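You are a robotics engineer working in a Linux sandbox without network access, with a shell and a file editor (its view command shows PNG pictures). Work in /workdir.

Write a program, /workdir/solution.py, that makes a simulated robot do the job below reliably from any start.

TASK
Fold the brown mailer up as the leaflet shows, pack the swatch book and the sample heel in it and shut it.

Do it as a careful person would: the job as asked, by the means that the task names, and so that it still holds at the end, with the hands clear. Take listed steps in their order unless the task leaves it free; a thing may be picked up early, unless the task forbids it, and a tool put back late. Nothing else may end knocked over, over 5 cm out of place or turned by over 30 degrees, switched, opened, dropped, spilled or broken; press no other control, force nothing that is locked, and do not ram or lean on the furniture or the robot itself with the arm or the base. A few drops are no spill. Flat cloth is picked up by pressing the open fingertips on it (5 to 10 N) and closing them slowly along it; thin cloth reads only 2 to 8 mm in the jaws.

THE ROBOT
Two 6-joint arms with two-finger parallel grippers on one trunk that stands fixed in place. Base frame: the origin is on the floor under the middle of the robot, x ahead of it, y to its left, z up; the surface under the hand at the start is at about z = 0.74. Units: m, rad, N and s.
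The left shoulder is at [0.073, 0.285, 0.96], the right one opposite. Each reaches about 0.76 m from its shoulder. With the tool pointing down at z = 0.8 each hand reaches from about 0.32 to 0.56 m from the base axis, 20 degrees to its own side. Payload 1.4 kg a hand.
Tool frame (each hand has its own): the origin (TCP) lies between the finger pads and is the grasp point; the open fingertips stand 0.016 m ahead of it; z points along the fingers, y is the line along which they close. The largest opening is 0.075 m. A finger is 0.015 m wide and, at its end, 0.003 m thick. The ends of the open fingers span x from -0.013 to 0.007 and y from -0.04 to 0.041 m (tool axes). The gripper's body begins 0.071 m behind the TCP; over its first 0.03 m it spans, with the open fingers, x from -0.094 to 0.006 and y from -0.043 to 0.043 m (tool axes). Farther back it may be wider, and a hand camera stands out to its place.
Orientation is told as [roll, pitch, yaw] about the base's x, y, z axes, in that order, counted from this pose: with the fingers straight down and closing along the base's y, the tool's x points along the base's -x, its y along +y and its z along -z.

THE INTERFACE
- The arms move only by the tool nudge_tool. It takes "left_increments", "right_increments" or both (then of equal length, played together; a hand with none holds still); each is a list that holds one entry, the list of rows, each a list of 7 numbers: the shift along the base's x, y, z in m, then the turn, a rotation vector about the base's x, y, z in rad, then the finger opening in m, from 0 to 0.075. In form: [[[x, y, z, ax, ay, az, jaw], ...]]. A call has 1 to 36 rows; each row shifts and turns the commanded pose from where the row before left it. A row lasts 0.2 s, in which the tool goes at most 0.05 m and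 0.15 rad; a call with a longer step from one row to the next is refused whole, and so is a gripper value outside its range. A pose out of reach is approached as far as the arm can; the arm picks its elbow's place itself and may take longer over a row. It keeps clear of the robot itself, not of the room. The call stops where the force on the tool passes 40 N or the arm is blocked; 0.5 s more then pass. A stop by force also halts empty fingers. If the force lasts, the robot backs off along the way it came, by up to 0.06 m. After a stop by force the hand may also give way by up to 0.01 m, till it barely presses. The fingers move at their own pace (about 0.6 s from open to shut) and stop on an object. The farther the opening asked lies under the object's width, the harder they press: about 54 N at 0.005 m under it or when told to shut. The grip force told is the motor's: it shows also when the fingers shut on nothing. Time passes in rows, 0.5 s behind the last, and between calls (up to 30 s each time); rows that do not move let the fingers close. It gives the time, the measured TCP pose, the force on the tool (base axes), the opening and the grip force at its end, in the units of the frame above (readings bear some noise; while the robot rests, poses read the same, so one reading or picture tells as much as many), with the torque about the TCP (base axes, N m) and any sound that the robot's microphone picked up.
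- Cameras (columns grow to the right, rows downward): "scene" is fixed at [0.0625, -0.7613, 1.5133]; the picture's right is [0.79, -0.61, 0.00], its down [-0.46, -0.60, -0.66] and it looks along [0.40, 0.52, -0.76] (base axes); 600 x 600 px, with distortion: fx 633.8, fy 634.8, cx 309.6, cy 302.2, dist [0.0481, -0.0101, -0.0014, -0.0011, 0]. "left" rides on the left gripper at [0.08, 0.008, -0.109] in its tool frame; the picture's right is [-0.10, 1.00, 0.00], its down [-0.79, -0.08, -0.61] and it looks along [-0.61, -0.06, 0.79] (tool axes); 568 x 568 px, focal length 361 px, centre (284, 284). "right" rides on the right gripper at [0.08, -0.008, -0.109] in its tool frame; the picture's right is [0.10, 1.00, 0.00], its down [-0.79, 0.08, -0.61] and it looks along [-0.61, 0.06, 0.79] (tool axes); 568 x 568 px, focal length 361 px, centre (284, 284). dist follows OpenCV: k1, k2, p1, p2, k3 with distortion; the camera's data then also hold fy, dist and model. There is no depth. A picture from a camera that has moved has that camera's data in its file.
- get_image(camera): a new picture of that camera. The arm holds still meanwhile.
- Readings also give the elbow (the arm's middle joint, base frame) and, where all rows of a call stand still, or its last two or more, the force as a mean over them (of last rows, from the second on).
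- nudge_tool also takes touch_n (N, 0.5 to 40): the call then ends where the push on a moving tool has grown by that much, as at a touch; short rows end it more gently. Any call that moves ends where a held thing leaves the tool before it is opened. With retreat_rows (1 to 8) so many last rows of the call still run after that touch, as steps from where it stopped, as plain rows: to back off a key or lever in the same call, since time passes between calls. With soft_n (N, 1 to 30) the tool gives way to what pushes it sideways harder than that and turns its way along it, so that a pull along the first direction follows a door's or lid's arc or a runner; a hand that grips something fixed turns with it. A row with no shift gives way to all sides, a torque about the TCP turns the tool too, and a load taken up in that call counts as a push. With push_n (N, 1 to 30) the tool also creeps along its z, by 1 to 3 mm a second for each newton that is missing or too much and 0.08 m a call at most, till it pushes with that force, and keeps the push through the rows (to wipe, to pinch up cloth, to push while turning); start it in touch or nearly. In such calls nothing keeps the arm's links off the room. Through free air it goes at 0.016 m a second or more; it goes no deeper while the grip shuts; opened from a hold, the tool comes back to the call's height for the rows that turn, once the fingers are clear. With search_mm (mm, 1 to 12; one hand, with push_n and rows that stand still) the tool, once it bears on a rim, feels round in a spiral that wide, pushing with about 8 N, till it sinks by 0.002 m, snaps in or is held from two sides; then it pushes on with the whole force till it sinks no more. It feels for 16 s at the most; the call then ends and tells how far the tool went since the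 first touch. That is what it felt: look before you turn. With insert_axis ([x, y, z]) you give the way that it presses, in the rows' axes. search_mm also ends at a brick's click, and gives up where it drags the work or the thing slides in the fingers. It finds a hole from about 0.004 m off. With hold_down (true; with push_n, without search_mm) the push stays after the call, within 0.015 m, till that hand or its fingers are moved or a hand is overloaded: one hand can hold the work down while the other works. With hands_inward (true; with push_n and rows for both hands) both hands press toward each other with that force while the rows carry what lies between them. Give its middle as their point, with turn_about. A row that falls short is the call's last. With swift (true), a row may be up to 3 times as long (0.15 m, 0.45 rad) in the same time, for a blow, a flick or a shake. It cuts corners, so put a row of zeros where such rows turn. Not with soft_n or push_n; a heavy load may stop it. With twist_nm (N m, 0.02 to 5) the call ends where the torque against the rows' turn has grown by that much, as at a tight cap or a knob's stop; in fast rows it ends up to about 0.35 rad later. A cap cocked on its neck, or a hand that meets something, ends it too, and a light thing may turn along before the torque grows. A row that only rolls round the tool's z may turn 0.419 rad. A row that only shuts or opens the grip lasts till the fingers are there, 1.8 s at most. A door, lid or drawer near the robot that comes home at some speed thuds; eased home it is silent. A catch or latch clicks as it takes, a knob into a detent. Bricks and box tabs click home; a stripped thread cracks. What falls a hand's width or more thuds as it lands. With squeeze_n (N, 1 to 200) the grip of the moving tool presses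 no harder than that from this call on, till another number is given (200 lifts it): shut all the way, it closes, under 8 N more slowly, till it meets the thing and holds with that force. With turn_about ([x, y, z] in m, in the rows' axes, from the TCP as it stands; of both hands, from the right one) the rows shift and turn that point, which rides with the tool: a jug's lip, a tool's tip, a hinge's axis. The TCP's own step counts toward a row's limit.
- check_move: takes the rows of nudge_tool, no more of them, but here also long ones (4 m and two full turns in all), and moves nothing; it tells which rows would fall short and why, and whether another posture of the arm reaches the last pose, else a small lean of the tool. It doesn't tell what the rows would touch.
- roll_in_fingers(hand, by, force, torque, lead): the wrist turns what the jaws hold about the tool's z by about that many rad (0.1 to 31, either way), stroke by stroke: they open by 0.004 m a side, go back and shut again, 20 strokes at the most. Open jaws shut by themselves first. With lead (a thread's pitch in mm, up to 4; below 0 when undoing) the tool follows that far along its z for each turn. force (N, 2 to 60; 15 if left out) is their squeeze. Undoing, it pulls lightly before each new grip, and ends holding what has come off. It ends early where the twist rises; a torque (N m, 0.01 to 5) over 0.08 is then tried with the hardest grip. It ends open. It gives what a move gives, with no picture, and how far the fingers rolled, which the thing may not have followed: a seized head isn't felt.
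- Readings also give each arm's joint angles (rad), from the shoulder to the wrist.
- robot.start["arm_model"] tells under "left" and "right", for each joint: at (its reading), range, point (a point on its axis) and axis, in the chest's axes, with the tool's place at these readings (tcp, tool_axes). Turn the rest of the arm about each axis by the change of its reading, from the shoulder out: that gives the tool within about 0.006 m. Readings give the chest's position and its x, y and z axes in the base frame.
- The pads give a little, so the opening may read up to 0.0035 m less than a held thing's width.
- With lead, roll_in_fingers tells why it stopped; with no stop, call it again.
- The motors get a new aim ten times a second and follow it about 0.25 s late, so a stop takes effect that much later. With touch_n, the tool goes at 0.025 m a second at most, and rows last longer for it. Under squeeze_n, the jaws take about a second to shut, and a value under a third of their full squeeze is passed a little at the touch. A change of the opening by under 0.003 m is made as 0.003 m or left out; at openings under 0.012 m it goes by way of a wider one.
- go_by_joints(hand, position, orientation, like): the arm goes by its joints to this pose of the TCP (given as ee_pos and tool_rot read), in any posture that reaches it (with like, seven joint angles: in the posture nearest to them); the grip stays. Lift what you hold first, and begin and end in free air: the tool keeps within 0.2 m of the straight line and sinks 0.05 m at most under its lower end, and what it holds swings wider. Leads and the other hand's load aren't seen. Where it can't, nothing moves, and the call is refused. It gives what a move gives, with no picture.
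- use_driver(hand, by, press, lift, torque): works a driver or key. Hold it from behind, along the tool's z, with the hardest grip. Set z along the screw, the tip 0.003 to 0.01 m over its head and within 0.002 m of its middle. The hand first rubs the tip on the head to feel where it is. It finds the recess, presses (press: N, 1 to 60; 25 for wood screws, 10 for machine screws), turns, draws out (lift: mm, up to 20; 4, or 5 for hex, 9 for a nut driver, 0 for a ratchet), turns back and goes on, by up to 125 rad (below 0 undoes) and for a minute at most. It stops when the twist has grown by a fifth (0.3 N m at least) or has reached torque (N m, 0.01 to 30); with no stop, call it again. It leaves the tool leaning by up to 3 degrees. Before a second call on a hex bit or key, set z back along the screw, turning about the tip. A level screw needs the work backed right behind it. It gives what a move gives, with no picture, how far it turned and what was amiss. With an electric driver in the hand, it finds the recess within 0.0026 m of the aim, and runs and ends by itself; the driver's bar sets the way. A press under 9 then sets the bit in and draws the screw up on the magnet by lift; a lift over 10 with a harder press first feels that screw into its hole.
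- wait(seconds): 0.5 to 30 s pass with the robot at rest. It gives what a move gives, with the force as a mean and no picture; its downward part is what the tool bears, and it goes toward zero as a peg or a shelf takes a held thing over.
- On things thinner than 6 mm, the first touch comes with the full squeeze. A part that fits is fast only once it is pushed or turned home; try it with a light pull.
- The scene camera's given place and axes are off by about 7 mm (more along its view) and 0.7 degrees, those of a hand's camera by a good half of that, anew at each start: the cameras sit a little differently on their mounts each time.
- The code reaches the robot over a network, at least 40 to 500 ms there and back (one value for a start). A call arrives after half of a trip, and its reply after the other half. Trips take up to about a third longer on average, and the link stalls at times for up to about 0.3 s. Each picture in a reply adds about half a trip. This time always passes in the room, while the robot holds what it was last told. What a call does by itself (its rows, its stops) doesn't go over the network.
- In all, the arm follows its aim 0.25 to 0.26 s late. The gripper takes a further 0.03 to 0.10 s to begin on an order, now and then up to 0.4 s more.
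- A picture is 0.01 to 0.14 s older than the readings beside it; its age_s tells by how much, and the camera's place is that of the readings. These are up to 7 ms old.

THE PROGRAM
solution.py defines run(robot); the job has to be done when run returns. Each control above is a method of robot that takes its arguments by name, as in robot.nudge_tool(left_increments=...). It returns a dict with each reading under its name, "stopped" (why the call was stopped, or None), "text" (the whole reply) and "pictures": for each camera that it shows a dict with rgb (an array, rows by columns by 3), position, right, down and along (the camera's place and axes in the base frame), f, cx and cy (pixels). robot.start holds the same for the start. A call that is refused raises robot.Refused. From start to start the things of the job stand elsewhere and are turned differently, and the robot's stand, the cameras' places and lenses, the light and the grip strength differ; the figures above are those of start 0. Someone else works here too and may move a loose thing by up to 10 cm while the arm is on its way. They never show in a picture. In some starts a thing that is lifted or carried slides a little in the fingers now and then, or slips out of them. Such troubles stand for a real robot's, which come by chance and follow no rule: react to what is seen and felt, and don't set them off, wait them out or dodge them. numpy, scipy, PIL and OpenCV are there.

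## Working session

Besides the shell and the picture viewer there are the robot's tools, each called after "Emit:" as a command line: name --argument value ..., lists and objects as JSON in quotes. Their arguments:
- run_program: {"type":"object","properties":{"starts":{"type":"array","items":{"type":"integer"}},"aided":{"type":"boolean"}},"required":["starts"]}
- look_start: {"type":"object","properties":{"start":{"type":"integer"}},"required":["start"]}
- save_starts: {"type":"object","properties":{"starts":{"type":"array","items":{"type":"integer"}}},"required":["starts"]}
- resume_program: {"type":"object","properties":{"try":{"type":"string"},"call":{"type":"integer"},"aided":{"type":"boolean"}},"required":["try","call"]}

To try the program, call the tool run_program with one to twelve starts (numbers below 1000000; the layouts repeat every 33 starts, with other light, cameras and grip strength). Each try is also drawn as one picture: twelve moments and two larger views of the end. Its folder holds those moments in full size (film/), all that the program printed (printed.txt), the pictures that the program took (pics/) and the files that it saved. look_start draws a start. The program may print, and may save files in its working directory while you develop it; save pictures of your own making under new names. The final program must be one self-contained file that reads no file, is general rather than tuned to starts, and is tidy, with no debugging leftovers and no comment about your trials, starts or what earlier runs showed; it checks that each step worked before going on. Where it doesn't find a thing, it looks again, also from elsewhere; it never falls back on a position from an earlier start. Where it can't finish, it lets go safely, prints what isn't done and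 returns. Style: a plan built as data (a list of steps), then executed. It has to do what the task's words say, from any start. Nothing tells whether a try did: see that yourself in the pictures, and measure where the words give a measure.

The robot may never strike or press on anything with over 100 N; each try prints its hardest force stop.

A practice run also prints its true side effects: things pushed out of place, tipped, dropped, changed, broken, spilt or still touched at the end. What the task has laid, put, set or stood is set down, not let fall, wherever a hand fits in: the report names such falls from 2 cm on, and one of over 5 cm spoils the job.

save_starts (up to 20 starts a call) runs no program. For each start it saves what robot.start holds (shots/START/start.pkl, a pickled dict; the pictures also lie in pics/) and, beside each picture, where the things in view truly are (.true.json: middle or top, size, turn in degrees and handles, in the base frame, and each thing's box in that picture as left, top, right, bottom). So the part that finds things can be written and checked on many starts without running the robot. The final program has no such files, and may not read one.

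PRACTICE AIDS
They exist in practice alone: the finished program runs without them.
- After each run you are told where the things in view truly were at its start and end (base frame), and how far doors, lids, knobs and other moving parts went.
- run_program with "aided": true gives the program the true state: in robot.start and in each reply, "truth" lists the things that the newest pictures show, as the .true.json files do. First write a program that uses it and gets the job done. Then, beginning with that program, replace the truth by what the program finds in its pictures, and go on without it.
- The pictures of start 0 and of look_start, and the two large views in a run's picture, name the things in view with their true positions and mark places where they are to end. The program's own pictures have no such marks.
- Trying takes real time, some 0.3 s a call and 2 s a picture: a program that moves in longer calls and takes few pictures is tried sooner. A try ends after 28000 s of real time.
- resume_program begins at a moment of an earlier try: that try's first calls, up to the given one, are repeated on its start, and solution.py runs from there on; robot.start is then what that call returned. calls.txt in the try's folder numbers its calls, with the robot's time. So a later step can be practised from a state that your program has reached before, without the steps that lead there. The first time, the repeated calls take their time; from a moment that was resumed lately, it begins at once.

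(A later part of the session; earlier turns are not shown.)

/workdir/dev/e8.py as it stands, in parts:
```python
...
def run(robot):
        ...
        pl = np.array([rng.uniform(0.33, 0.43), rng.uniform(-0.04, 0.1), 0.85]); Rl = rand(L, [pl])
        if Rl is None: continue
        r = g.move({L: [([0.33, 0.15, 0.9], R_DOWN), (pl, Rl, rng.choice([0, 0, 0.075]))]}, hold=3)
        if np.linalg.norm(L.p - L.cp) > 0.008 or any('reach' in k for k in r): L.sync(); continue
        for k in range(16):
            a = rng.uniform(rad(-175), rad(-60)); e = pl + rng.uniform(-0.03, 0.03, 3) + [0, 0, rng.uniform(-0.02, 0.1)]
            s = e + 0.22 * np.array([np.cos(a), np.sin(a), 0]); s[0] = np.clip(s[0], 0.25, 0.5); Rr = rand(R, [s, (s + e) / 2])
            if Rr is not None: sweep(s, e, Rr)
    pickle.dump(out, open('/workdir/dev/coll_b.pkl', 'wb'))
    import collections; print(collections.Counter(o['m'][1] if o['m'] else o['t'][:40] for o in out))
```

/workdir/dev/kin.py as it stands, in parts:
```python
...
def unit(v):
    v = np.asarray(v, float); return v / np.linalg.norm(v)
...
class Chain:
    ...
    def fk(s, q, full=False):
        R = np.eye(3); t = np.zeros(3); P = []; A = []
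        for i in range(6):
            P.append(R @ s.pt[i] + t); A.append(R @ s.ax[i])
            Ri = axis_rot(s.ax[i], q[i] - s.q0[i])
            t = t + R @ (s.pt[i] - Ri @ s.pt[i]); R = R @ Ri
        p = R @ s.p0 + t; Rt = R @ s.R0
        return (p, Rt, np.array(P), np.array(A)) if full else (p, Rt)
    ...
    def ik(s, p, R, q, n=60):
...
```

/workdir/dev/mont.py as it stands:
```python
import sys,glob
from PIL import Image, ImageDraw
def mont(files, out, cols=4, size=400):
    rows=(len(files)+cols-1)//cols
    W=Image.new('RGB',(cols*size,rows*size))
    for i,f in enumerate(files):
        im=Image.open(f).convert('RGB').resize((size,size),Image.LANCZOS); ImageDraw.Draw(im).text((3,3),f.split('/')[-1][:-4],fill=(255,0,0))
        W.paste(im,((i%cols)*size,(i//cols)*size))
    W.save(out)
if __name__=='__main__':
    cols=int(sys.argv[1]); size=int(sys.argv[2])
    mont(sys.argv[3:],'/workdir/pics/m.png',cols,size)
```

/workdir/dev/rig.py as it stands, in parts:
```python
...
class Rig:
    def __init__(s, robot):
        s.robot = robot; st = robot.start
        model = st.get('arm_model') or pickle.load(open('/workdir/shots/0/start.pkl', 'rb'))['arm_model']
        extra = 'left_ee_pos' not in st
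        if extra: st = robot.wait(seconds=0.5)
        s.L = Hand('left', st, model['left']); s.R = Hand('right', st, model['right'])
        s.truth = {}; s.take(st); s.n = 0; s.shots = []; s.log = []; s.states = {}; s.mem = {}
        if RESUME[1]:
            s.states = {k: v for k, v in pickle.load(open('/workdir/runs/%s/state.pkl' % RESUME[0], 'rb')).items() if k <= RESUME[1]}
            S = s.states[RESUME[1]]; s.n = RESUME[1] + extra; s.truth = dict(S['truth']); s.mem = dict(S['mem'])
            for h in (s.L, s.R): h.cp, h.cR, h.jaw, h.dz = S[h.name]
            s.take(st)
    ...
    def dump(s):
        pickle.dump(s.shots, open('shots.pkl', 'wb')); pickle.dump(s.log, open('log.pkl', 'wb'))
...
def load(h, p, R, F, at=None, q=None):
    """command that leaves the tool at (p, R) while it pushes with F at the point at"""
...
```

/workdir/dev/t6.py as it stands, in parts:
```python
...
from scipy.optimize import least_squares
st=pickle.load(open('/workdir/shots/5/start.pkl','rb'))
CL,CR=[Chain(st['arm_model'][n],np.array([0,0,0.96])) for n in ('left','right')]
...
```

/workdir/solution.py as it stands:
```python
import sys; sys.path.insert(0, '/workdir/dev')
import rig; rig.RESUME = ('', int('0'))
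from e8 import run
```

Emit:
run_program --starts '[5]' --aided true

```text
start 5: the program ran to its end; ended at 300 s after 725 calls; force stops 0; side effects: none; picture: runs/027_start5/film.png
truly, at the start (base frame, m): brown mailer middle [0.395, -0.087, 0.741], turned -88.0 degrees; swatch book middle [0.324, 0.266, 0.748], turned 124.0 degrees; brown mailer inside top [0.399, -0.087, 0.743], turned -88.0 degrees; sample heel middle [0.369, -0.461, 0.748], turned 30.0 degrees; brown mailer left front ear middle [0.297, 0.039, 0.741], turned to -0.0 degrees (shut 90.0, open 0.0); brown mailer left wall top middle [0.39, 0.083, 0.741], turned to 0.0 degrees (shut 90.0, open 0.0); brown mailer left outer wall middle [0.391, 0.048, 0.741], turned to 0.0 degrees (shut 90.0, open 0.0); brown mailer left inner wall middle [0.389, 0.117, 0.741], turned to 0.0 degrees (shut 90.0, open 0.0); brown mailer right front ear middle [0.305, -0.218, 0.741], turned to -0.0 degrees (shut 90.0, open 0.0); brown mailer left back ear middle [0.485, 0.045, 0.741], turned to 0.0 degrees (shut 90.0, open 0.0); brown mailer right outer wall middle [0.4, -0.222, 0.741], turned to 0.0 degrees (shut 90.0, open 0.0); brown mailer right wall top middle [0.401, -0.257, 0.741], turned to 0.0 degrees (shut 90.0, open 0.0); brown mailer right inner wall middle [0.402, -0.291, 0.741], turned to 0.0 degrees (shut 90.0, open 0.0); brown mailer front wall middle [0.3, -0.09, 0.741], turned to 0.0 degrees (shut 90.0, open 0.0); brown mailer right back ear middle [0.494, -0.212, 0.741], turned to 0.0 degrees (shut 90.0, open 0.0); brown mailer back wall middle [0.491, -0.084, 0.741], turned to -0.0 degrees (shut 90.0, open 0.0)
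truly, at the end (base frame, m): brown mailer middle [0.395, -0.087, 0.741], turned -88.0 degrees; swatch book middle [0.324, 0.266, 0.748], turned 124.0 degrees; brown mailer inside top [0.399, -0.087, 0.743], turned -88.0 degrees; sample heel middle [0.369, -0.461, 0.748], turned 30.0 degrees; brown mailer left wall top middle [0.39, 0.083, 0.741], turned to 0.0 degrees (shut 90.0, open 0.0); brown mailer left inner wall middle [0.389, 0.117, 0.741], turned to 0.0 degrees (shut 90.0, open 0.0); brown mailer left outer wall middle [0.391, 0.048, 0.741], turned to 0.0 degrees (shut 90.0, open 0.0); brown mailer left front ear middle [0.297, 0.039, 0.741], turned to -0.0 degrees (shut 90.0, open 0.0); brown mailer left back ear middle [0.485, 0.045, 0.741], turned to 0.0 degrees (shut 90.0, open 0.0); brown mailer front wall middle [0.3, -0.09, 0.741], turned to 0.0 degrees (shut 90.0, open 0.0); brown mailer back wall middle [0.491, -0.084, 0.741], turned to -0.0 degrees (shut 90.0, open 0.0); brown mailer left lid wing middle [0.582, 0.035, 0.741], turned to 0.0 degrees (shut 90.0, open 0.0); brown mailer right inner wall middle [0.402, -0.291, 0.741], turned to 0.0 degrees (shut 90.0, open 0.0); brown mailer right wall top middle [0.401, -0.257, 0.741], turned to 0.0 degrees (shut 90.0, open 0.0); brown mailer right front ear middle [0.305, -0.218, 0.741], turned to -0.0 degrees (shut 90.0, open 0.0); brown mailer lid middle [0.585, -0.081, 0.741], turned to 0.0 degrees (shut 90.0, open 0.0)
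truly, parts that move: brown mailer left front ear turns from 90 (shut) to 0 (open) degrees: -0 at the start, -0 to -0 on the way, -0 at the end; brown mailer left wall top turns from 90 (shut) to 0 (open) degrees: 0 at the start, 0 to 0 on the way, 0 at the end; brown mailer left outer wall turns from 90 (shut) to 0 (open) degrees: 0 at the start, 0 to 0 on the way, 0 at the end; brown mailer left inner wall turns from 90 (shut) to 0 (open) degrees: 0 at the start, 0 to 0 on the way, 0 at the end; brown mailer right front ear turns from 90 (shut) to 0 (open) degrees: -0 at the start, -0 to -0 on the way, -0 at the end; brown mailer left back ear turns from 90 (shut) to 0 (open) degrees: 0 at the start, 0 to 0 on the way, 0 at the end; brown mailer right outer wall turns from 90 (shut) to 0 (open) degrees: 0 at the start, 0 to 0 on the way, 0 at the end; brown mailer right wall top turns from 90 (shut) to 0 (open) degrees: 0 at the start, 0 to 0 on the way, 0 at the end
Counter({'the arm would meet the other arm': 281, 'every row is in reach': 180, "the arm would meet the robot's body": 94, 'joint 6 at its end (1 is at the shoulder)': 76, 'joint 4 at its end (1 is at the shoulder)': 49, 'joint 4, 6 at its end (1 is at the shoulder)': 6})
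```

```bash
cd /workdir/dev; cat > col.py <<'EOF'
"""convex-part model of the arms, for planning only"""
from kin import *
import os, json, itertools
X0 = dict(tipx=-.01, tipy=.003, bx=-.085, by=.03, bz=-.052, cx=.007, fz=-.071, fr=.004,
          ox0=-.094, ox1=.006, oy=.043, oz0=-.071, oz1=-.101, orad=.004,
          mr=.03, mz=-.15, camx=.095, camz=-.12, camr=.022, sr=.01,
          j5a=.06, j5b=-.06, j5r=.03, j5z=-.17, wy=.03, wr=.035, eo=.07, fo=0., far=.04, lr=.03, uar=.04,
          tx=.12, tz=.93, tz0=.8)
X = json.load(open('/workdir/dev/col.json')) if os.path.exists('/workdir/dev/col.json') else dict(X0)
def links(C, q):
    p, R, P, A = C.fk(q, True); n = A[1]; pl = lambda Y: Y - n * ((Y - P[0]) @ n)
    return dict(p=p, R=R, S=pl(P[1]), E=pl(P[2]), W=pl(P[3]), n=n, a5=A[4])
def parts(K, jaw, x=None):
    """K: dict of arrays with a leading sample axis -> vertices (n, parts, 12, 3), radii"""
    x = x or X; j = np.asarray(jaw) / 2; o = 0 * j
    def T(pts): return K['p'][:, None] + np.einsum('nij,nkj->nki', K['R'], np.stack([np.stack([a + o, b + o, c + o], -1) for a, b, c in pts], 1))
    L = []
    for g in (1, -1):
        L.append((T([(a, g * (j + b), z) for z, xa, yb in ((.016, x['tipx'], x['tipy']), (x['bz'], x['bx'], x['by']), (x['fz'], x['bx'], x['by'])) for a in (xa, x['cx']) for b in (0, yb)]), x['fr']))
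    L.append((T(list(itertools.product((x['ox0'], x['ox1']), (x['oy'], -x['oy']), (x['oz0'], x['oz1'])))), x['orad']))
    L.append((T([(-.044, 0, -.11), (-.044, 0, x['mz'])]), x['mr']))
    L.append((T([(x['camx'], 0, x['camz'])]), x['camr'])); L.append((T([(x['camx'], 0, x['camz']), (-.044, 0, -.13)]), x['sr']))
    c5 = T([(-.044, 0, x['j5z'])])[:, 0]; W, E, n = K['W'], K['E'], K['n']; f = (W - E) / np.linalg.norm(W - E, axis=1)[:, None]; up = np.cross(f, n)
    S = lambda *a: np.stack(a, 1)
    L += [(S(c5 - K['a5'] * x['j5a'], c5 - K['a5'] * x['j5b']), x['j5r']), (S(W + n * x['wy'], W - n * x['wy']), x['wr']), (S(E + up * x['eo'], W + up * x['fo']), x['far']),
          (S(W, c5 - K['a5'] * x['j5a']), x['lr']), (S(K['S'], E), x['uar'])]
    return np.stack([v[:, np.arange(12) % v.shape[1]] for v, r in L], 1), np.array([r for v, r in L])
def gilbert(A, B, it=40):
    """distance between the hulls of A and B, (m, k, 3) each"""
    i = np.arange(len(A)); v = A.mean(1) - B.mean(1); best = np.zeros(len(A))
    for _ in range(it):
        w = A[i, np.einsum('mkj,mj->mk', A, v).argmin(1)] - B[i, np.einsum('mkj,mj->mk', B, v).argmax(1)]
        best = np.maximum(best, (w * v).sum(1) / (np.linalg.norm(v, axis=1) + 1e-12))
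        d = w - v; v = v + d * np.clip(-(v * d).sum(1) / ((d * d).sum(1) + 1e-15), 0, 1)[:, None]
    return (np.linalg.norm(v, axis=1) + best) / 2
def caps(C, q, jaw):
    V, r = parts({k: v[None] for k, v in links(C, q).items()}, np.array([jaw])); return V[0], r
def clearance(A, B, which=False):
    (a, r), (b, s) = A, B; i, j = np.divmod(np.arange(len(r) * len(s)), len(s))
    d = gilbert(a[i], b[j], 25) - r[i] - s[j]
    return (d.min(), i[d.argmin()], j[d.argmin()]) if which else d.min()
def trunk_box(x=None):
    x = x or X; return np.array(list(itertools.product((-.1, x['tx']), (-.45, .45), (x['tz0'], x['tz']))))
def trunk(A):
    a, r = A; return (gilbert(a[:8], np.repeat(trunk_box()[None], 8, 0), 40) - r[:8]).min()
EOF
cat > t7.py <<'EOF'
from rig import *
from scipy.optimize import least_squares
import collections
st=pickle.load(open('/workdir/shots/5/start.pkl','rb'))
CL,CR=[Chain(st['arm_model'][n],np.array([0,0,0.96])) for n in ('left','right')]
D=pickle.load(open('coll_a.pkl','rb'))+pickle.load(open('coll_b.pkl','rb')); q0=np.array([0.4,0.5,2,0.5,1.57,0]); S=[]; Tk=[]
for o in D:
    if o['m'] and int(o['m'][0])>3 and 'meet' in o['m'][1]:
        k=int(o['m'][0])-2; d=unit(o['e']-o['s']); pr=o['s']+(o['e']-o['s'])*k/30-d*float(o['m'][2])
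        ql,e1=CL.ik(o['pl'],o['Rl'],o['ql']); qr,e2=CR.ik(pr,o['Rr'],q0)
        (S if 'other' in o['m'][1] else Tk).append((col.links(CL,ql),o['jl'],col.links(CR,qr),o['jr']))
def pack(S,k): return {n:np.array([s[k][n] for s in S]) for n in S[0][k]}, np.array([s[k+1] for s in S])
KL,KR,KT=pack(S,0),pack(S,2),pack(Tk,2); names=list(col.X0); x0=np.array([col.X0[n] for n in names]); N=len(S); I=np.arange(N); NT=len(Tk)
def D(x,pairs):
    x=dict(zip(names,x)); a,r=col.parts(*KL,x); b,s=col.parts(*KR,x); n,i,j=pairs
    return col.gilbert(a[n,i],b[n,j],30)-r[i]-s[j]
def DT(x):
    x=dict(zip(names,x)); a,r=col.parts(*KT,x)
    return (col.gilbert(a[:,:8].reshape(-1,12,3),np.repeat(col.trunk_box(x)[None],NT*8,0),60).reshape(NT,8)-r[:8])
x=x0.copy()
for it in range(5):
    n,ij=np.divmod(np.arange(N*121),121); d=D(x,(n,ij//11,ij%11)).reshape(N,121); top=d.argsort(1)[:,:4]
    print(it,'mean %.4f std %.4f'%(d.min(1).mean(),d.min(1).std()),np.percentile(d.min(1),[2,10,50,90,98]),DT(x).min(1).std(),flush=True)
    if it==4: break
    P=(np.repeat(I,4),top.ravel()//11,top.ravel()%11)
    x=least_squares(lambda y: np.r_[D(x0*0+y-1,P).reshape(N,4).min(1),0.5*DT(y-1).min(1),0.1*(y-1-x0)],x+1,loss='soft_l1',f_scale=0.003,diff_step=1.5e-3,max_nfev=8).x-1
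print(dict(zip(names,x.round(4).tolist()))); json.dump(dict(zip(names,x.tolist())),open('col.json','w'))
print(collections.Counter(tuple(sorted(divmod(int(i),11))) for i in d.argmin(1)).most_common(12)); print(np.percentile(DT(x).min(1),[2,10,50,90,98]),collections.Counter(DT(x).argmin(1).tolist()))
EOF
time python3 t7.py
```

```text
0 mean -0.0076 std 0.0107 [-0.0324 -0.0206 -0.008   0.0054  0.0168] 0.023225800244267847
1 mean -0.0016 std 0.0062 [-0.0129 -0.0082 -0.0009  0.0036  0.011 ] 0.015946291928377317
2 mean -0.0004 std 0.0031 [-0.0086 -0.0013 -0.0002  0.0004  0.0065] 0.004376863181627127
3 mean 0.0001 std 0.0014 [-0.0014 -0.0001  0.      0.0001  0.0012] 0.0011067808376789684
4 mean 0.0000 std 0.0008 [-0.001  -0.     -0.      0.      0.0011] 0.000723914538938097
{'tipx': -0.0714, 'tipy': 0.0441, 'bx': -0.1016, 'by': 0.0464, 'bz': -0.0368, 'cx': 0.0706, 'fz': -0.0647, 'fr': -0.0, 'ox0': -0.1244, 'ox1': 0.0121, 'oy': 0.0861, 'oz0': -0.0385, 'oz1': -0.1007, 'orad': 0.0, 'mr': 0.0, 'mz': -0.15, 'camx': 0.1774, 'camz': -0.1292, 'camr': 0.001, 'sr': 0.0, 'j5a': 0.1304, 'j5b': -0.0872, 'j5r': 0.0013, 'j5z': -0.1773, 'wy': -0.0001, 'wr': 0.0112, 'eo': 0.0949, 'fo': 0.0194, 'far': 0.0149, 'lr': 0.0011, 'uar': 0.04, 'tx': 0.2041, 'tz': 0.9363, 'tz0': 0.7891}
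[((2, 2), 273), ((0, 2), 88), ((1, 2), 75), ((2, 6), 29), ((2, 5), 11), ((6, 8), 5), ((1, 1), 4), ((0, 6), 4), ((0, 0), 3), ((2, 9), 3), ((4, 8), 2), ((0, 5), 2)]
[-0.001  -0.001   0.      0.0006  0.0018] Counter({4: 30, 0: 22, 1: 18, 2: 15, 6: 5, 5: 4})
real	0m36.070s
user	0m36.969s
sys	0m0.329s
```

```bash
cd /workdir && ls dev && cat use.sh last.sh && cat dev/rig.py
```

```text
__pycache__
col.json
col.py
coll.pkl
coll2.pkl
coll_a.pkl
coll_b.pkl
e1.py
e2.py
e3.py
e4.py
e5.py
e6.py
e7.py
e8.py
fake.py
kin.py
mont.py
rect.py
rig.py
sk.py
t1.py
t2.py
t3.py
t4.py
t5.py
t6.py
t7.py
t8.py
#!/bin/bash
# use.sh MODULE [TRY CALL]
cat > /workdir/solution.py <<EOT
import sys; sys.path.insert(0, '/workdir/dev')
import rig; rig.RESUME = ('$2', int('0$3'))
from $1 import run
EOT
#!/bin/bash
# montage of the pictures of the newest run: cols size [skip]
cd /workdir; d=$(ls -d runs/* | tail -1); python3 dev/mont.py ${1:-4} ${2:-400} $(ls $d/pics/*.png | tail -n +${3:-4})
import numpy as np, json, pickle
from kin import *
import col
np.set_printoptions(precision=4, suppress=True, linewidth=200)

RESUME = ('', 0)
class Hand:
    def __init__(s, name, start, model):
        s.name = name; s.side = 1 if name == 'left' else -1
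        s.chain = Chain(model, np.array([0, 0, 0.96]))
        s.read(start); s.sync(); s.jaw = min(0.075, round(s.gap + 0.0004, 3))
    def read(s, r):
        n = s.name
        if n + '_ee_pos' not in r: return
        s.p = np.array(r[n + '_ee_pos']); s.R = from_rpy(r[n + '_tool_rot'])
        s.q = np.array(r[n + '_joint angles'])[Chain.USED]
        s.f = np.array(r.get(n + '_mean force', r[n + '_force'])); s.gap = r[n + '_finger_gap']; s.grip = r[n + '_finger_force']
    def sync(s):
        s.cp, s.cR = s.p.copy(), s.R.copy()

class Rig:
    def __init__(s, robot):
        s.robot = robot; st = robot.start
        model = st.get('arm_model') or pickle.load(open('/workdir/shots/0/start.pkl', 'rb'))['arm_model']
        extra = 'left_ee_pos' not in st
        if extra: st = robot.wait(seconds=0.5)
        s.L = Hand('left', st, model['left']); s.R = Hand('right', st, model['right'])
        s.truth = {}; s.take(st); s.n = 0; s.shots = []; s.log = []; s.states = {}; s.mem = {}
        if RESUME[1]:
            s.states = {k: v for k, v in pickle.load(open('/workdir/runs/%s/state.pkl' % RESUME[0], 'rb')).items() if k <= RESUME[1]}
            S = s.states[RESUME[1]]; s.n = RESUME[1] + extra; s.truth = dict(S['truth']); s.mem = dict(S['mem'])
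            for h in (s.L, s.R): h.cp, h.cR, h.jaw, h.dz = S[h.name]
            s.take(st)
    def save(s):
        s.states[s.n] = dict(truth=dict(s.truth), mem=dict(s.mem), **{h.name: (h.cp, h.cR, h.jaw, getattr(h, 'dz', 0)) for h in (s.L, s.R)})
        pickle.dump(s.states, open('state.pkl', 'wb'))
    def take(s, r):
        s.L.read(r); s.R.read(r); s.last = r
        for t in r.get('truth', []) or []: s.truth[t['name'].replace('brown mailer ', '')] = t
    def move(s, paths, v=0.035, w=0.13, hold=0, **opt):
        """paths: {hand: [(p, R, jaw), ...]}, equally long; None keeps the last value."""
        hands = list(paths); n = max(len(paths[h]) for h in hands)
        cur = {h: (h.cp, h.cR, h.jaw) for h in hands}; rows = {h: [] for h in hands}; poses = {h: [] for h in hands}
        for i in range(n):
            tgt = {}
            for h in hands:
                t = paths[h][min(i, len(paths[h]) - 1)]; t = tuple(t) + (None,) * (3 - len(t))
                tgt[h] = tuple(c if x is None else x for x, c in zip(t, cur[h]))
            d = {h: (np.array(tgt[h][0]) - cur[h][0], rotvec(tgt[h][1] @ cur[h][1].T)) for h in hands}
            k = max(1, *[int(np.ceil(max(np.linalg.norm(d[h][0]) / v, np.linalg.norm(d[h][1]) / w))) for h in hands])
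            for h in hands:
                for j in range(1, k + 1):
                    jaw = cur[h][2] + (tgt[h][2] - cur[h][2]) * j / k
                    rows[h].append([*(d[h][0] / k), *(d[h][1] / k), float(np.clip(jaw, 0, 0.075))])
                    poses[h].append((cur[h][0] + d[h][0] * j / k, rot(d[h][1] * j / k) @ cur[h][1], jaw))
                cur[h] = (np.array(tgt[h][0], float), tgt[h][1], tgt[h][2])
        for h in hands:
            rows[h] += [[0] * 6 + [rows[h][-1][6]]] * hold; poses[h] += [poses[h][-1]] * hold
        N = len(rows[hands[0]])
        s.precheck(poses, N)
        for a in range(0, N, 36):
            r = s.robot.nudge_tool(**{h.name + '_increments': [[[float(x) for x in row] for row in rows[h][a:a + 36]]] for h in hands}, **opt)
            s.take(r); s.n += 1
            for h in hands: h.cp, h.cR, h.jaw = poses[h][min(N, a + 36) - 1]
            s.save()
            s.log += [(h.name, h.cp, h.cR, h.p, h.R, h.q, h.f, np.array(r[h.name + '_wrist_torque']), hold) for h in hands]
            if r['stopped']:
                print('   stopped:', r['stopped'])
                for h in hands: h.sync()
                s.save()
                return r
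            extra = [k for k in r if not (k in ('stopped', 'text', 'clock', 'truth', 'pictures') or k.startswith(('left_', 'right_', 'chest')) or 'joints allow' in k)]
            for k in extra: print('   note:', s.n, k[:12], str(r[k])[-110:])
        return r
    def precheck(s, poses, N):
        q = {h: h.q for h in (s.L, s.R)}; worst = 1; bad = {}; tr = 1
        for i in sorted({*range(0, N, 2), N - 1}):
            C = []
            for h in (s.L, s.R):
                p, R, j = poses[h][i] if h in poses else (h.cp, h.cR, h.jaw)
                q[h], e = h.chain.ik(p, R, q[h], 25); C.append(col.caps(h.chain, q[h], j)); tr = min(tr, col.trunk(C[-1]))
                if e > 5e-4 and e > bad.get(h.name, (0,))[0]: bad[h.name] = (round(e, 4), i, q[h].round(2))
            worst = min(worst, col.clearance(*C))
        if worst < 0.005 or bad or tr < -0.012: print('   !! call', s.n + 1, 'clear %.3f trunk %.3f' % (worst, tr), bad)
    def go(s, h, p=None, R=None, jaw=None, **k):
        return s.move({h: [(p, R, jaw)]}, **k)
    def joints(s, h, p, R, like=None):
        kw = {} if like is None else dict(like=[like[0], like[1], 0, *like[2:]])
        r = s.robot.go_by_joints(hand=h.name, position=[float(x) for x in p], orientation=[float(x) for x in to_rpy(R)], **kw)
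        s.take(r); s.n += 1; h.cp, h.cR = np.array(p, float), R
        if r['stopped']: print('   stopped:', r['stopped']); h.sync()
        return r
    def pic(s, cam):
        r = s.robot.get_image(camera=cam); s.take(r); s.n += 1
        p = r['pictures'][cam]; s.save()
        s.shots.append(dict(cam=cam, pic=p, truth=r.get('truth'), **{h.name: (h.p, h.R, h.q, h.gap) for h in (s.L, s.R)}))
        return p
    def dump(s):
        pickle.dump(s.shots, open('shots.pkl', 'wb')); pickle.dump(s.log, open('log.pkl', 'wb'))
    def say(s, tag, *hands):
        print(tag, *['| %s p %s err %s rot %.1f f %s gap %.4f' % (h.name[0], h.p, ((h.p - h.cp) * 1000).round(1), np.degrees(np.linalg.norm(rotvec(h.R @ h.cR.T))), h.f.round(1), h.gap) for h in hands])
    def angles(s):
        return ' '.join('%s=%.0f' % (''.join(w[0] for w in k.split()) + k[-1], t['now']) for k, t in s.truth.items() if 'now' in t and abs(t['now']) > 0.9)

CAM_P = np.array([0.08, 0, -0.109]); CAM_Z = unit([-0.61, 0, 0.79])
def look_pose(eye, at, up):
    """TCP pose that puts the hand camera at eye, looking at a point; up = where the tool's x side goes"""
    z = unit(np.array(at, float) - eye); C = frame(z, up); Ct = frame(CAM_Z, [1, 0, 0])
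    R = C @ Ct.T
    return np.array(eye) - R @ CAM_P, R

Z = np.array([0, 0, 1.0])
def tcp(p, R): return np.asarray(p) - 0.016 * R[:, 2]
def tip_of(h): return h.p + 0.016 * h.R[:, 2]
def land(g, h, reach=0.03):
    """lower the hand till it stops; leaves it just touching; returns tip position"""
    for k in range(12):
        p0 = h.p.copy(); g.go(h, h.cp - 0.005 * Z, hold=1)
        if p0[2] - h.p[2] < 0.0012 and h.p[2] - h.cp[2] > 0.005: break
    return tip_of(h)
def truth_frame(g):
    m = g.truth['brown mailer']; a = np.radians(m['yaw'] + 90)
    U = np.array([np.cos(a), np.sin(a), 0]); V = np.array([-np.sin(a), np.cos(a), 0])
    O = np.array([*m['centre'][:2], 0.74])
    return O, U, V, (lambda u, v, z: O + u * U + v * V + z * Z)

KJ = np.array([80, 75, 80, 11, 11, 10.0])
def load(h, p, R, F, at=None, q=None):
    """command that leaves the tool at (p, R) while it pushes with F at the point at"""
    q, e = h.chain.ik(p, R, h.q if q is None else q)
    if e > 1e-3: print('   IK', h.name, p, round(e, 4), q)
    F = np.asarray(F, float)
    if not F.any(): return p, R
    pm, Rm, J = h.chain.jac(q)
    at = p + 0.016 * R[:, 2] if at is None else at
    p2, R2 = h.chain.fk(q + J.T @ np.r_[F, np.cross(at - p, F)] / KJ)
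    return p + p2 - pm, R2 @ Rm.T @ R
```

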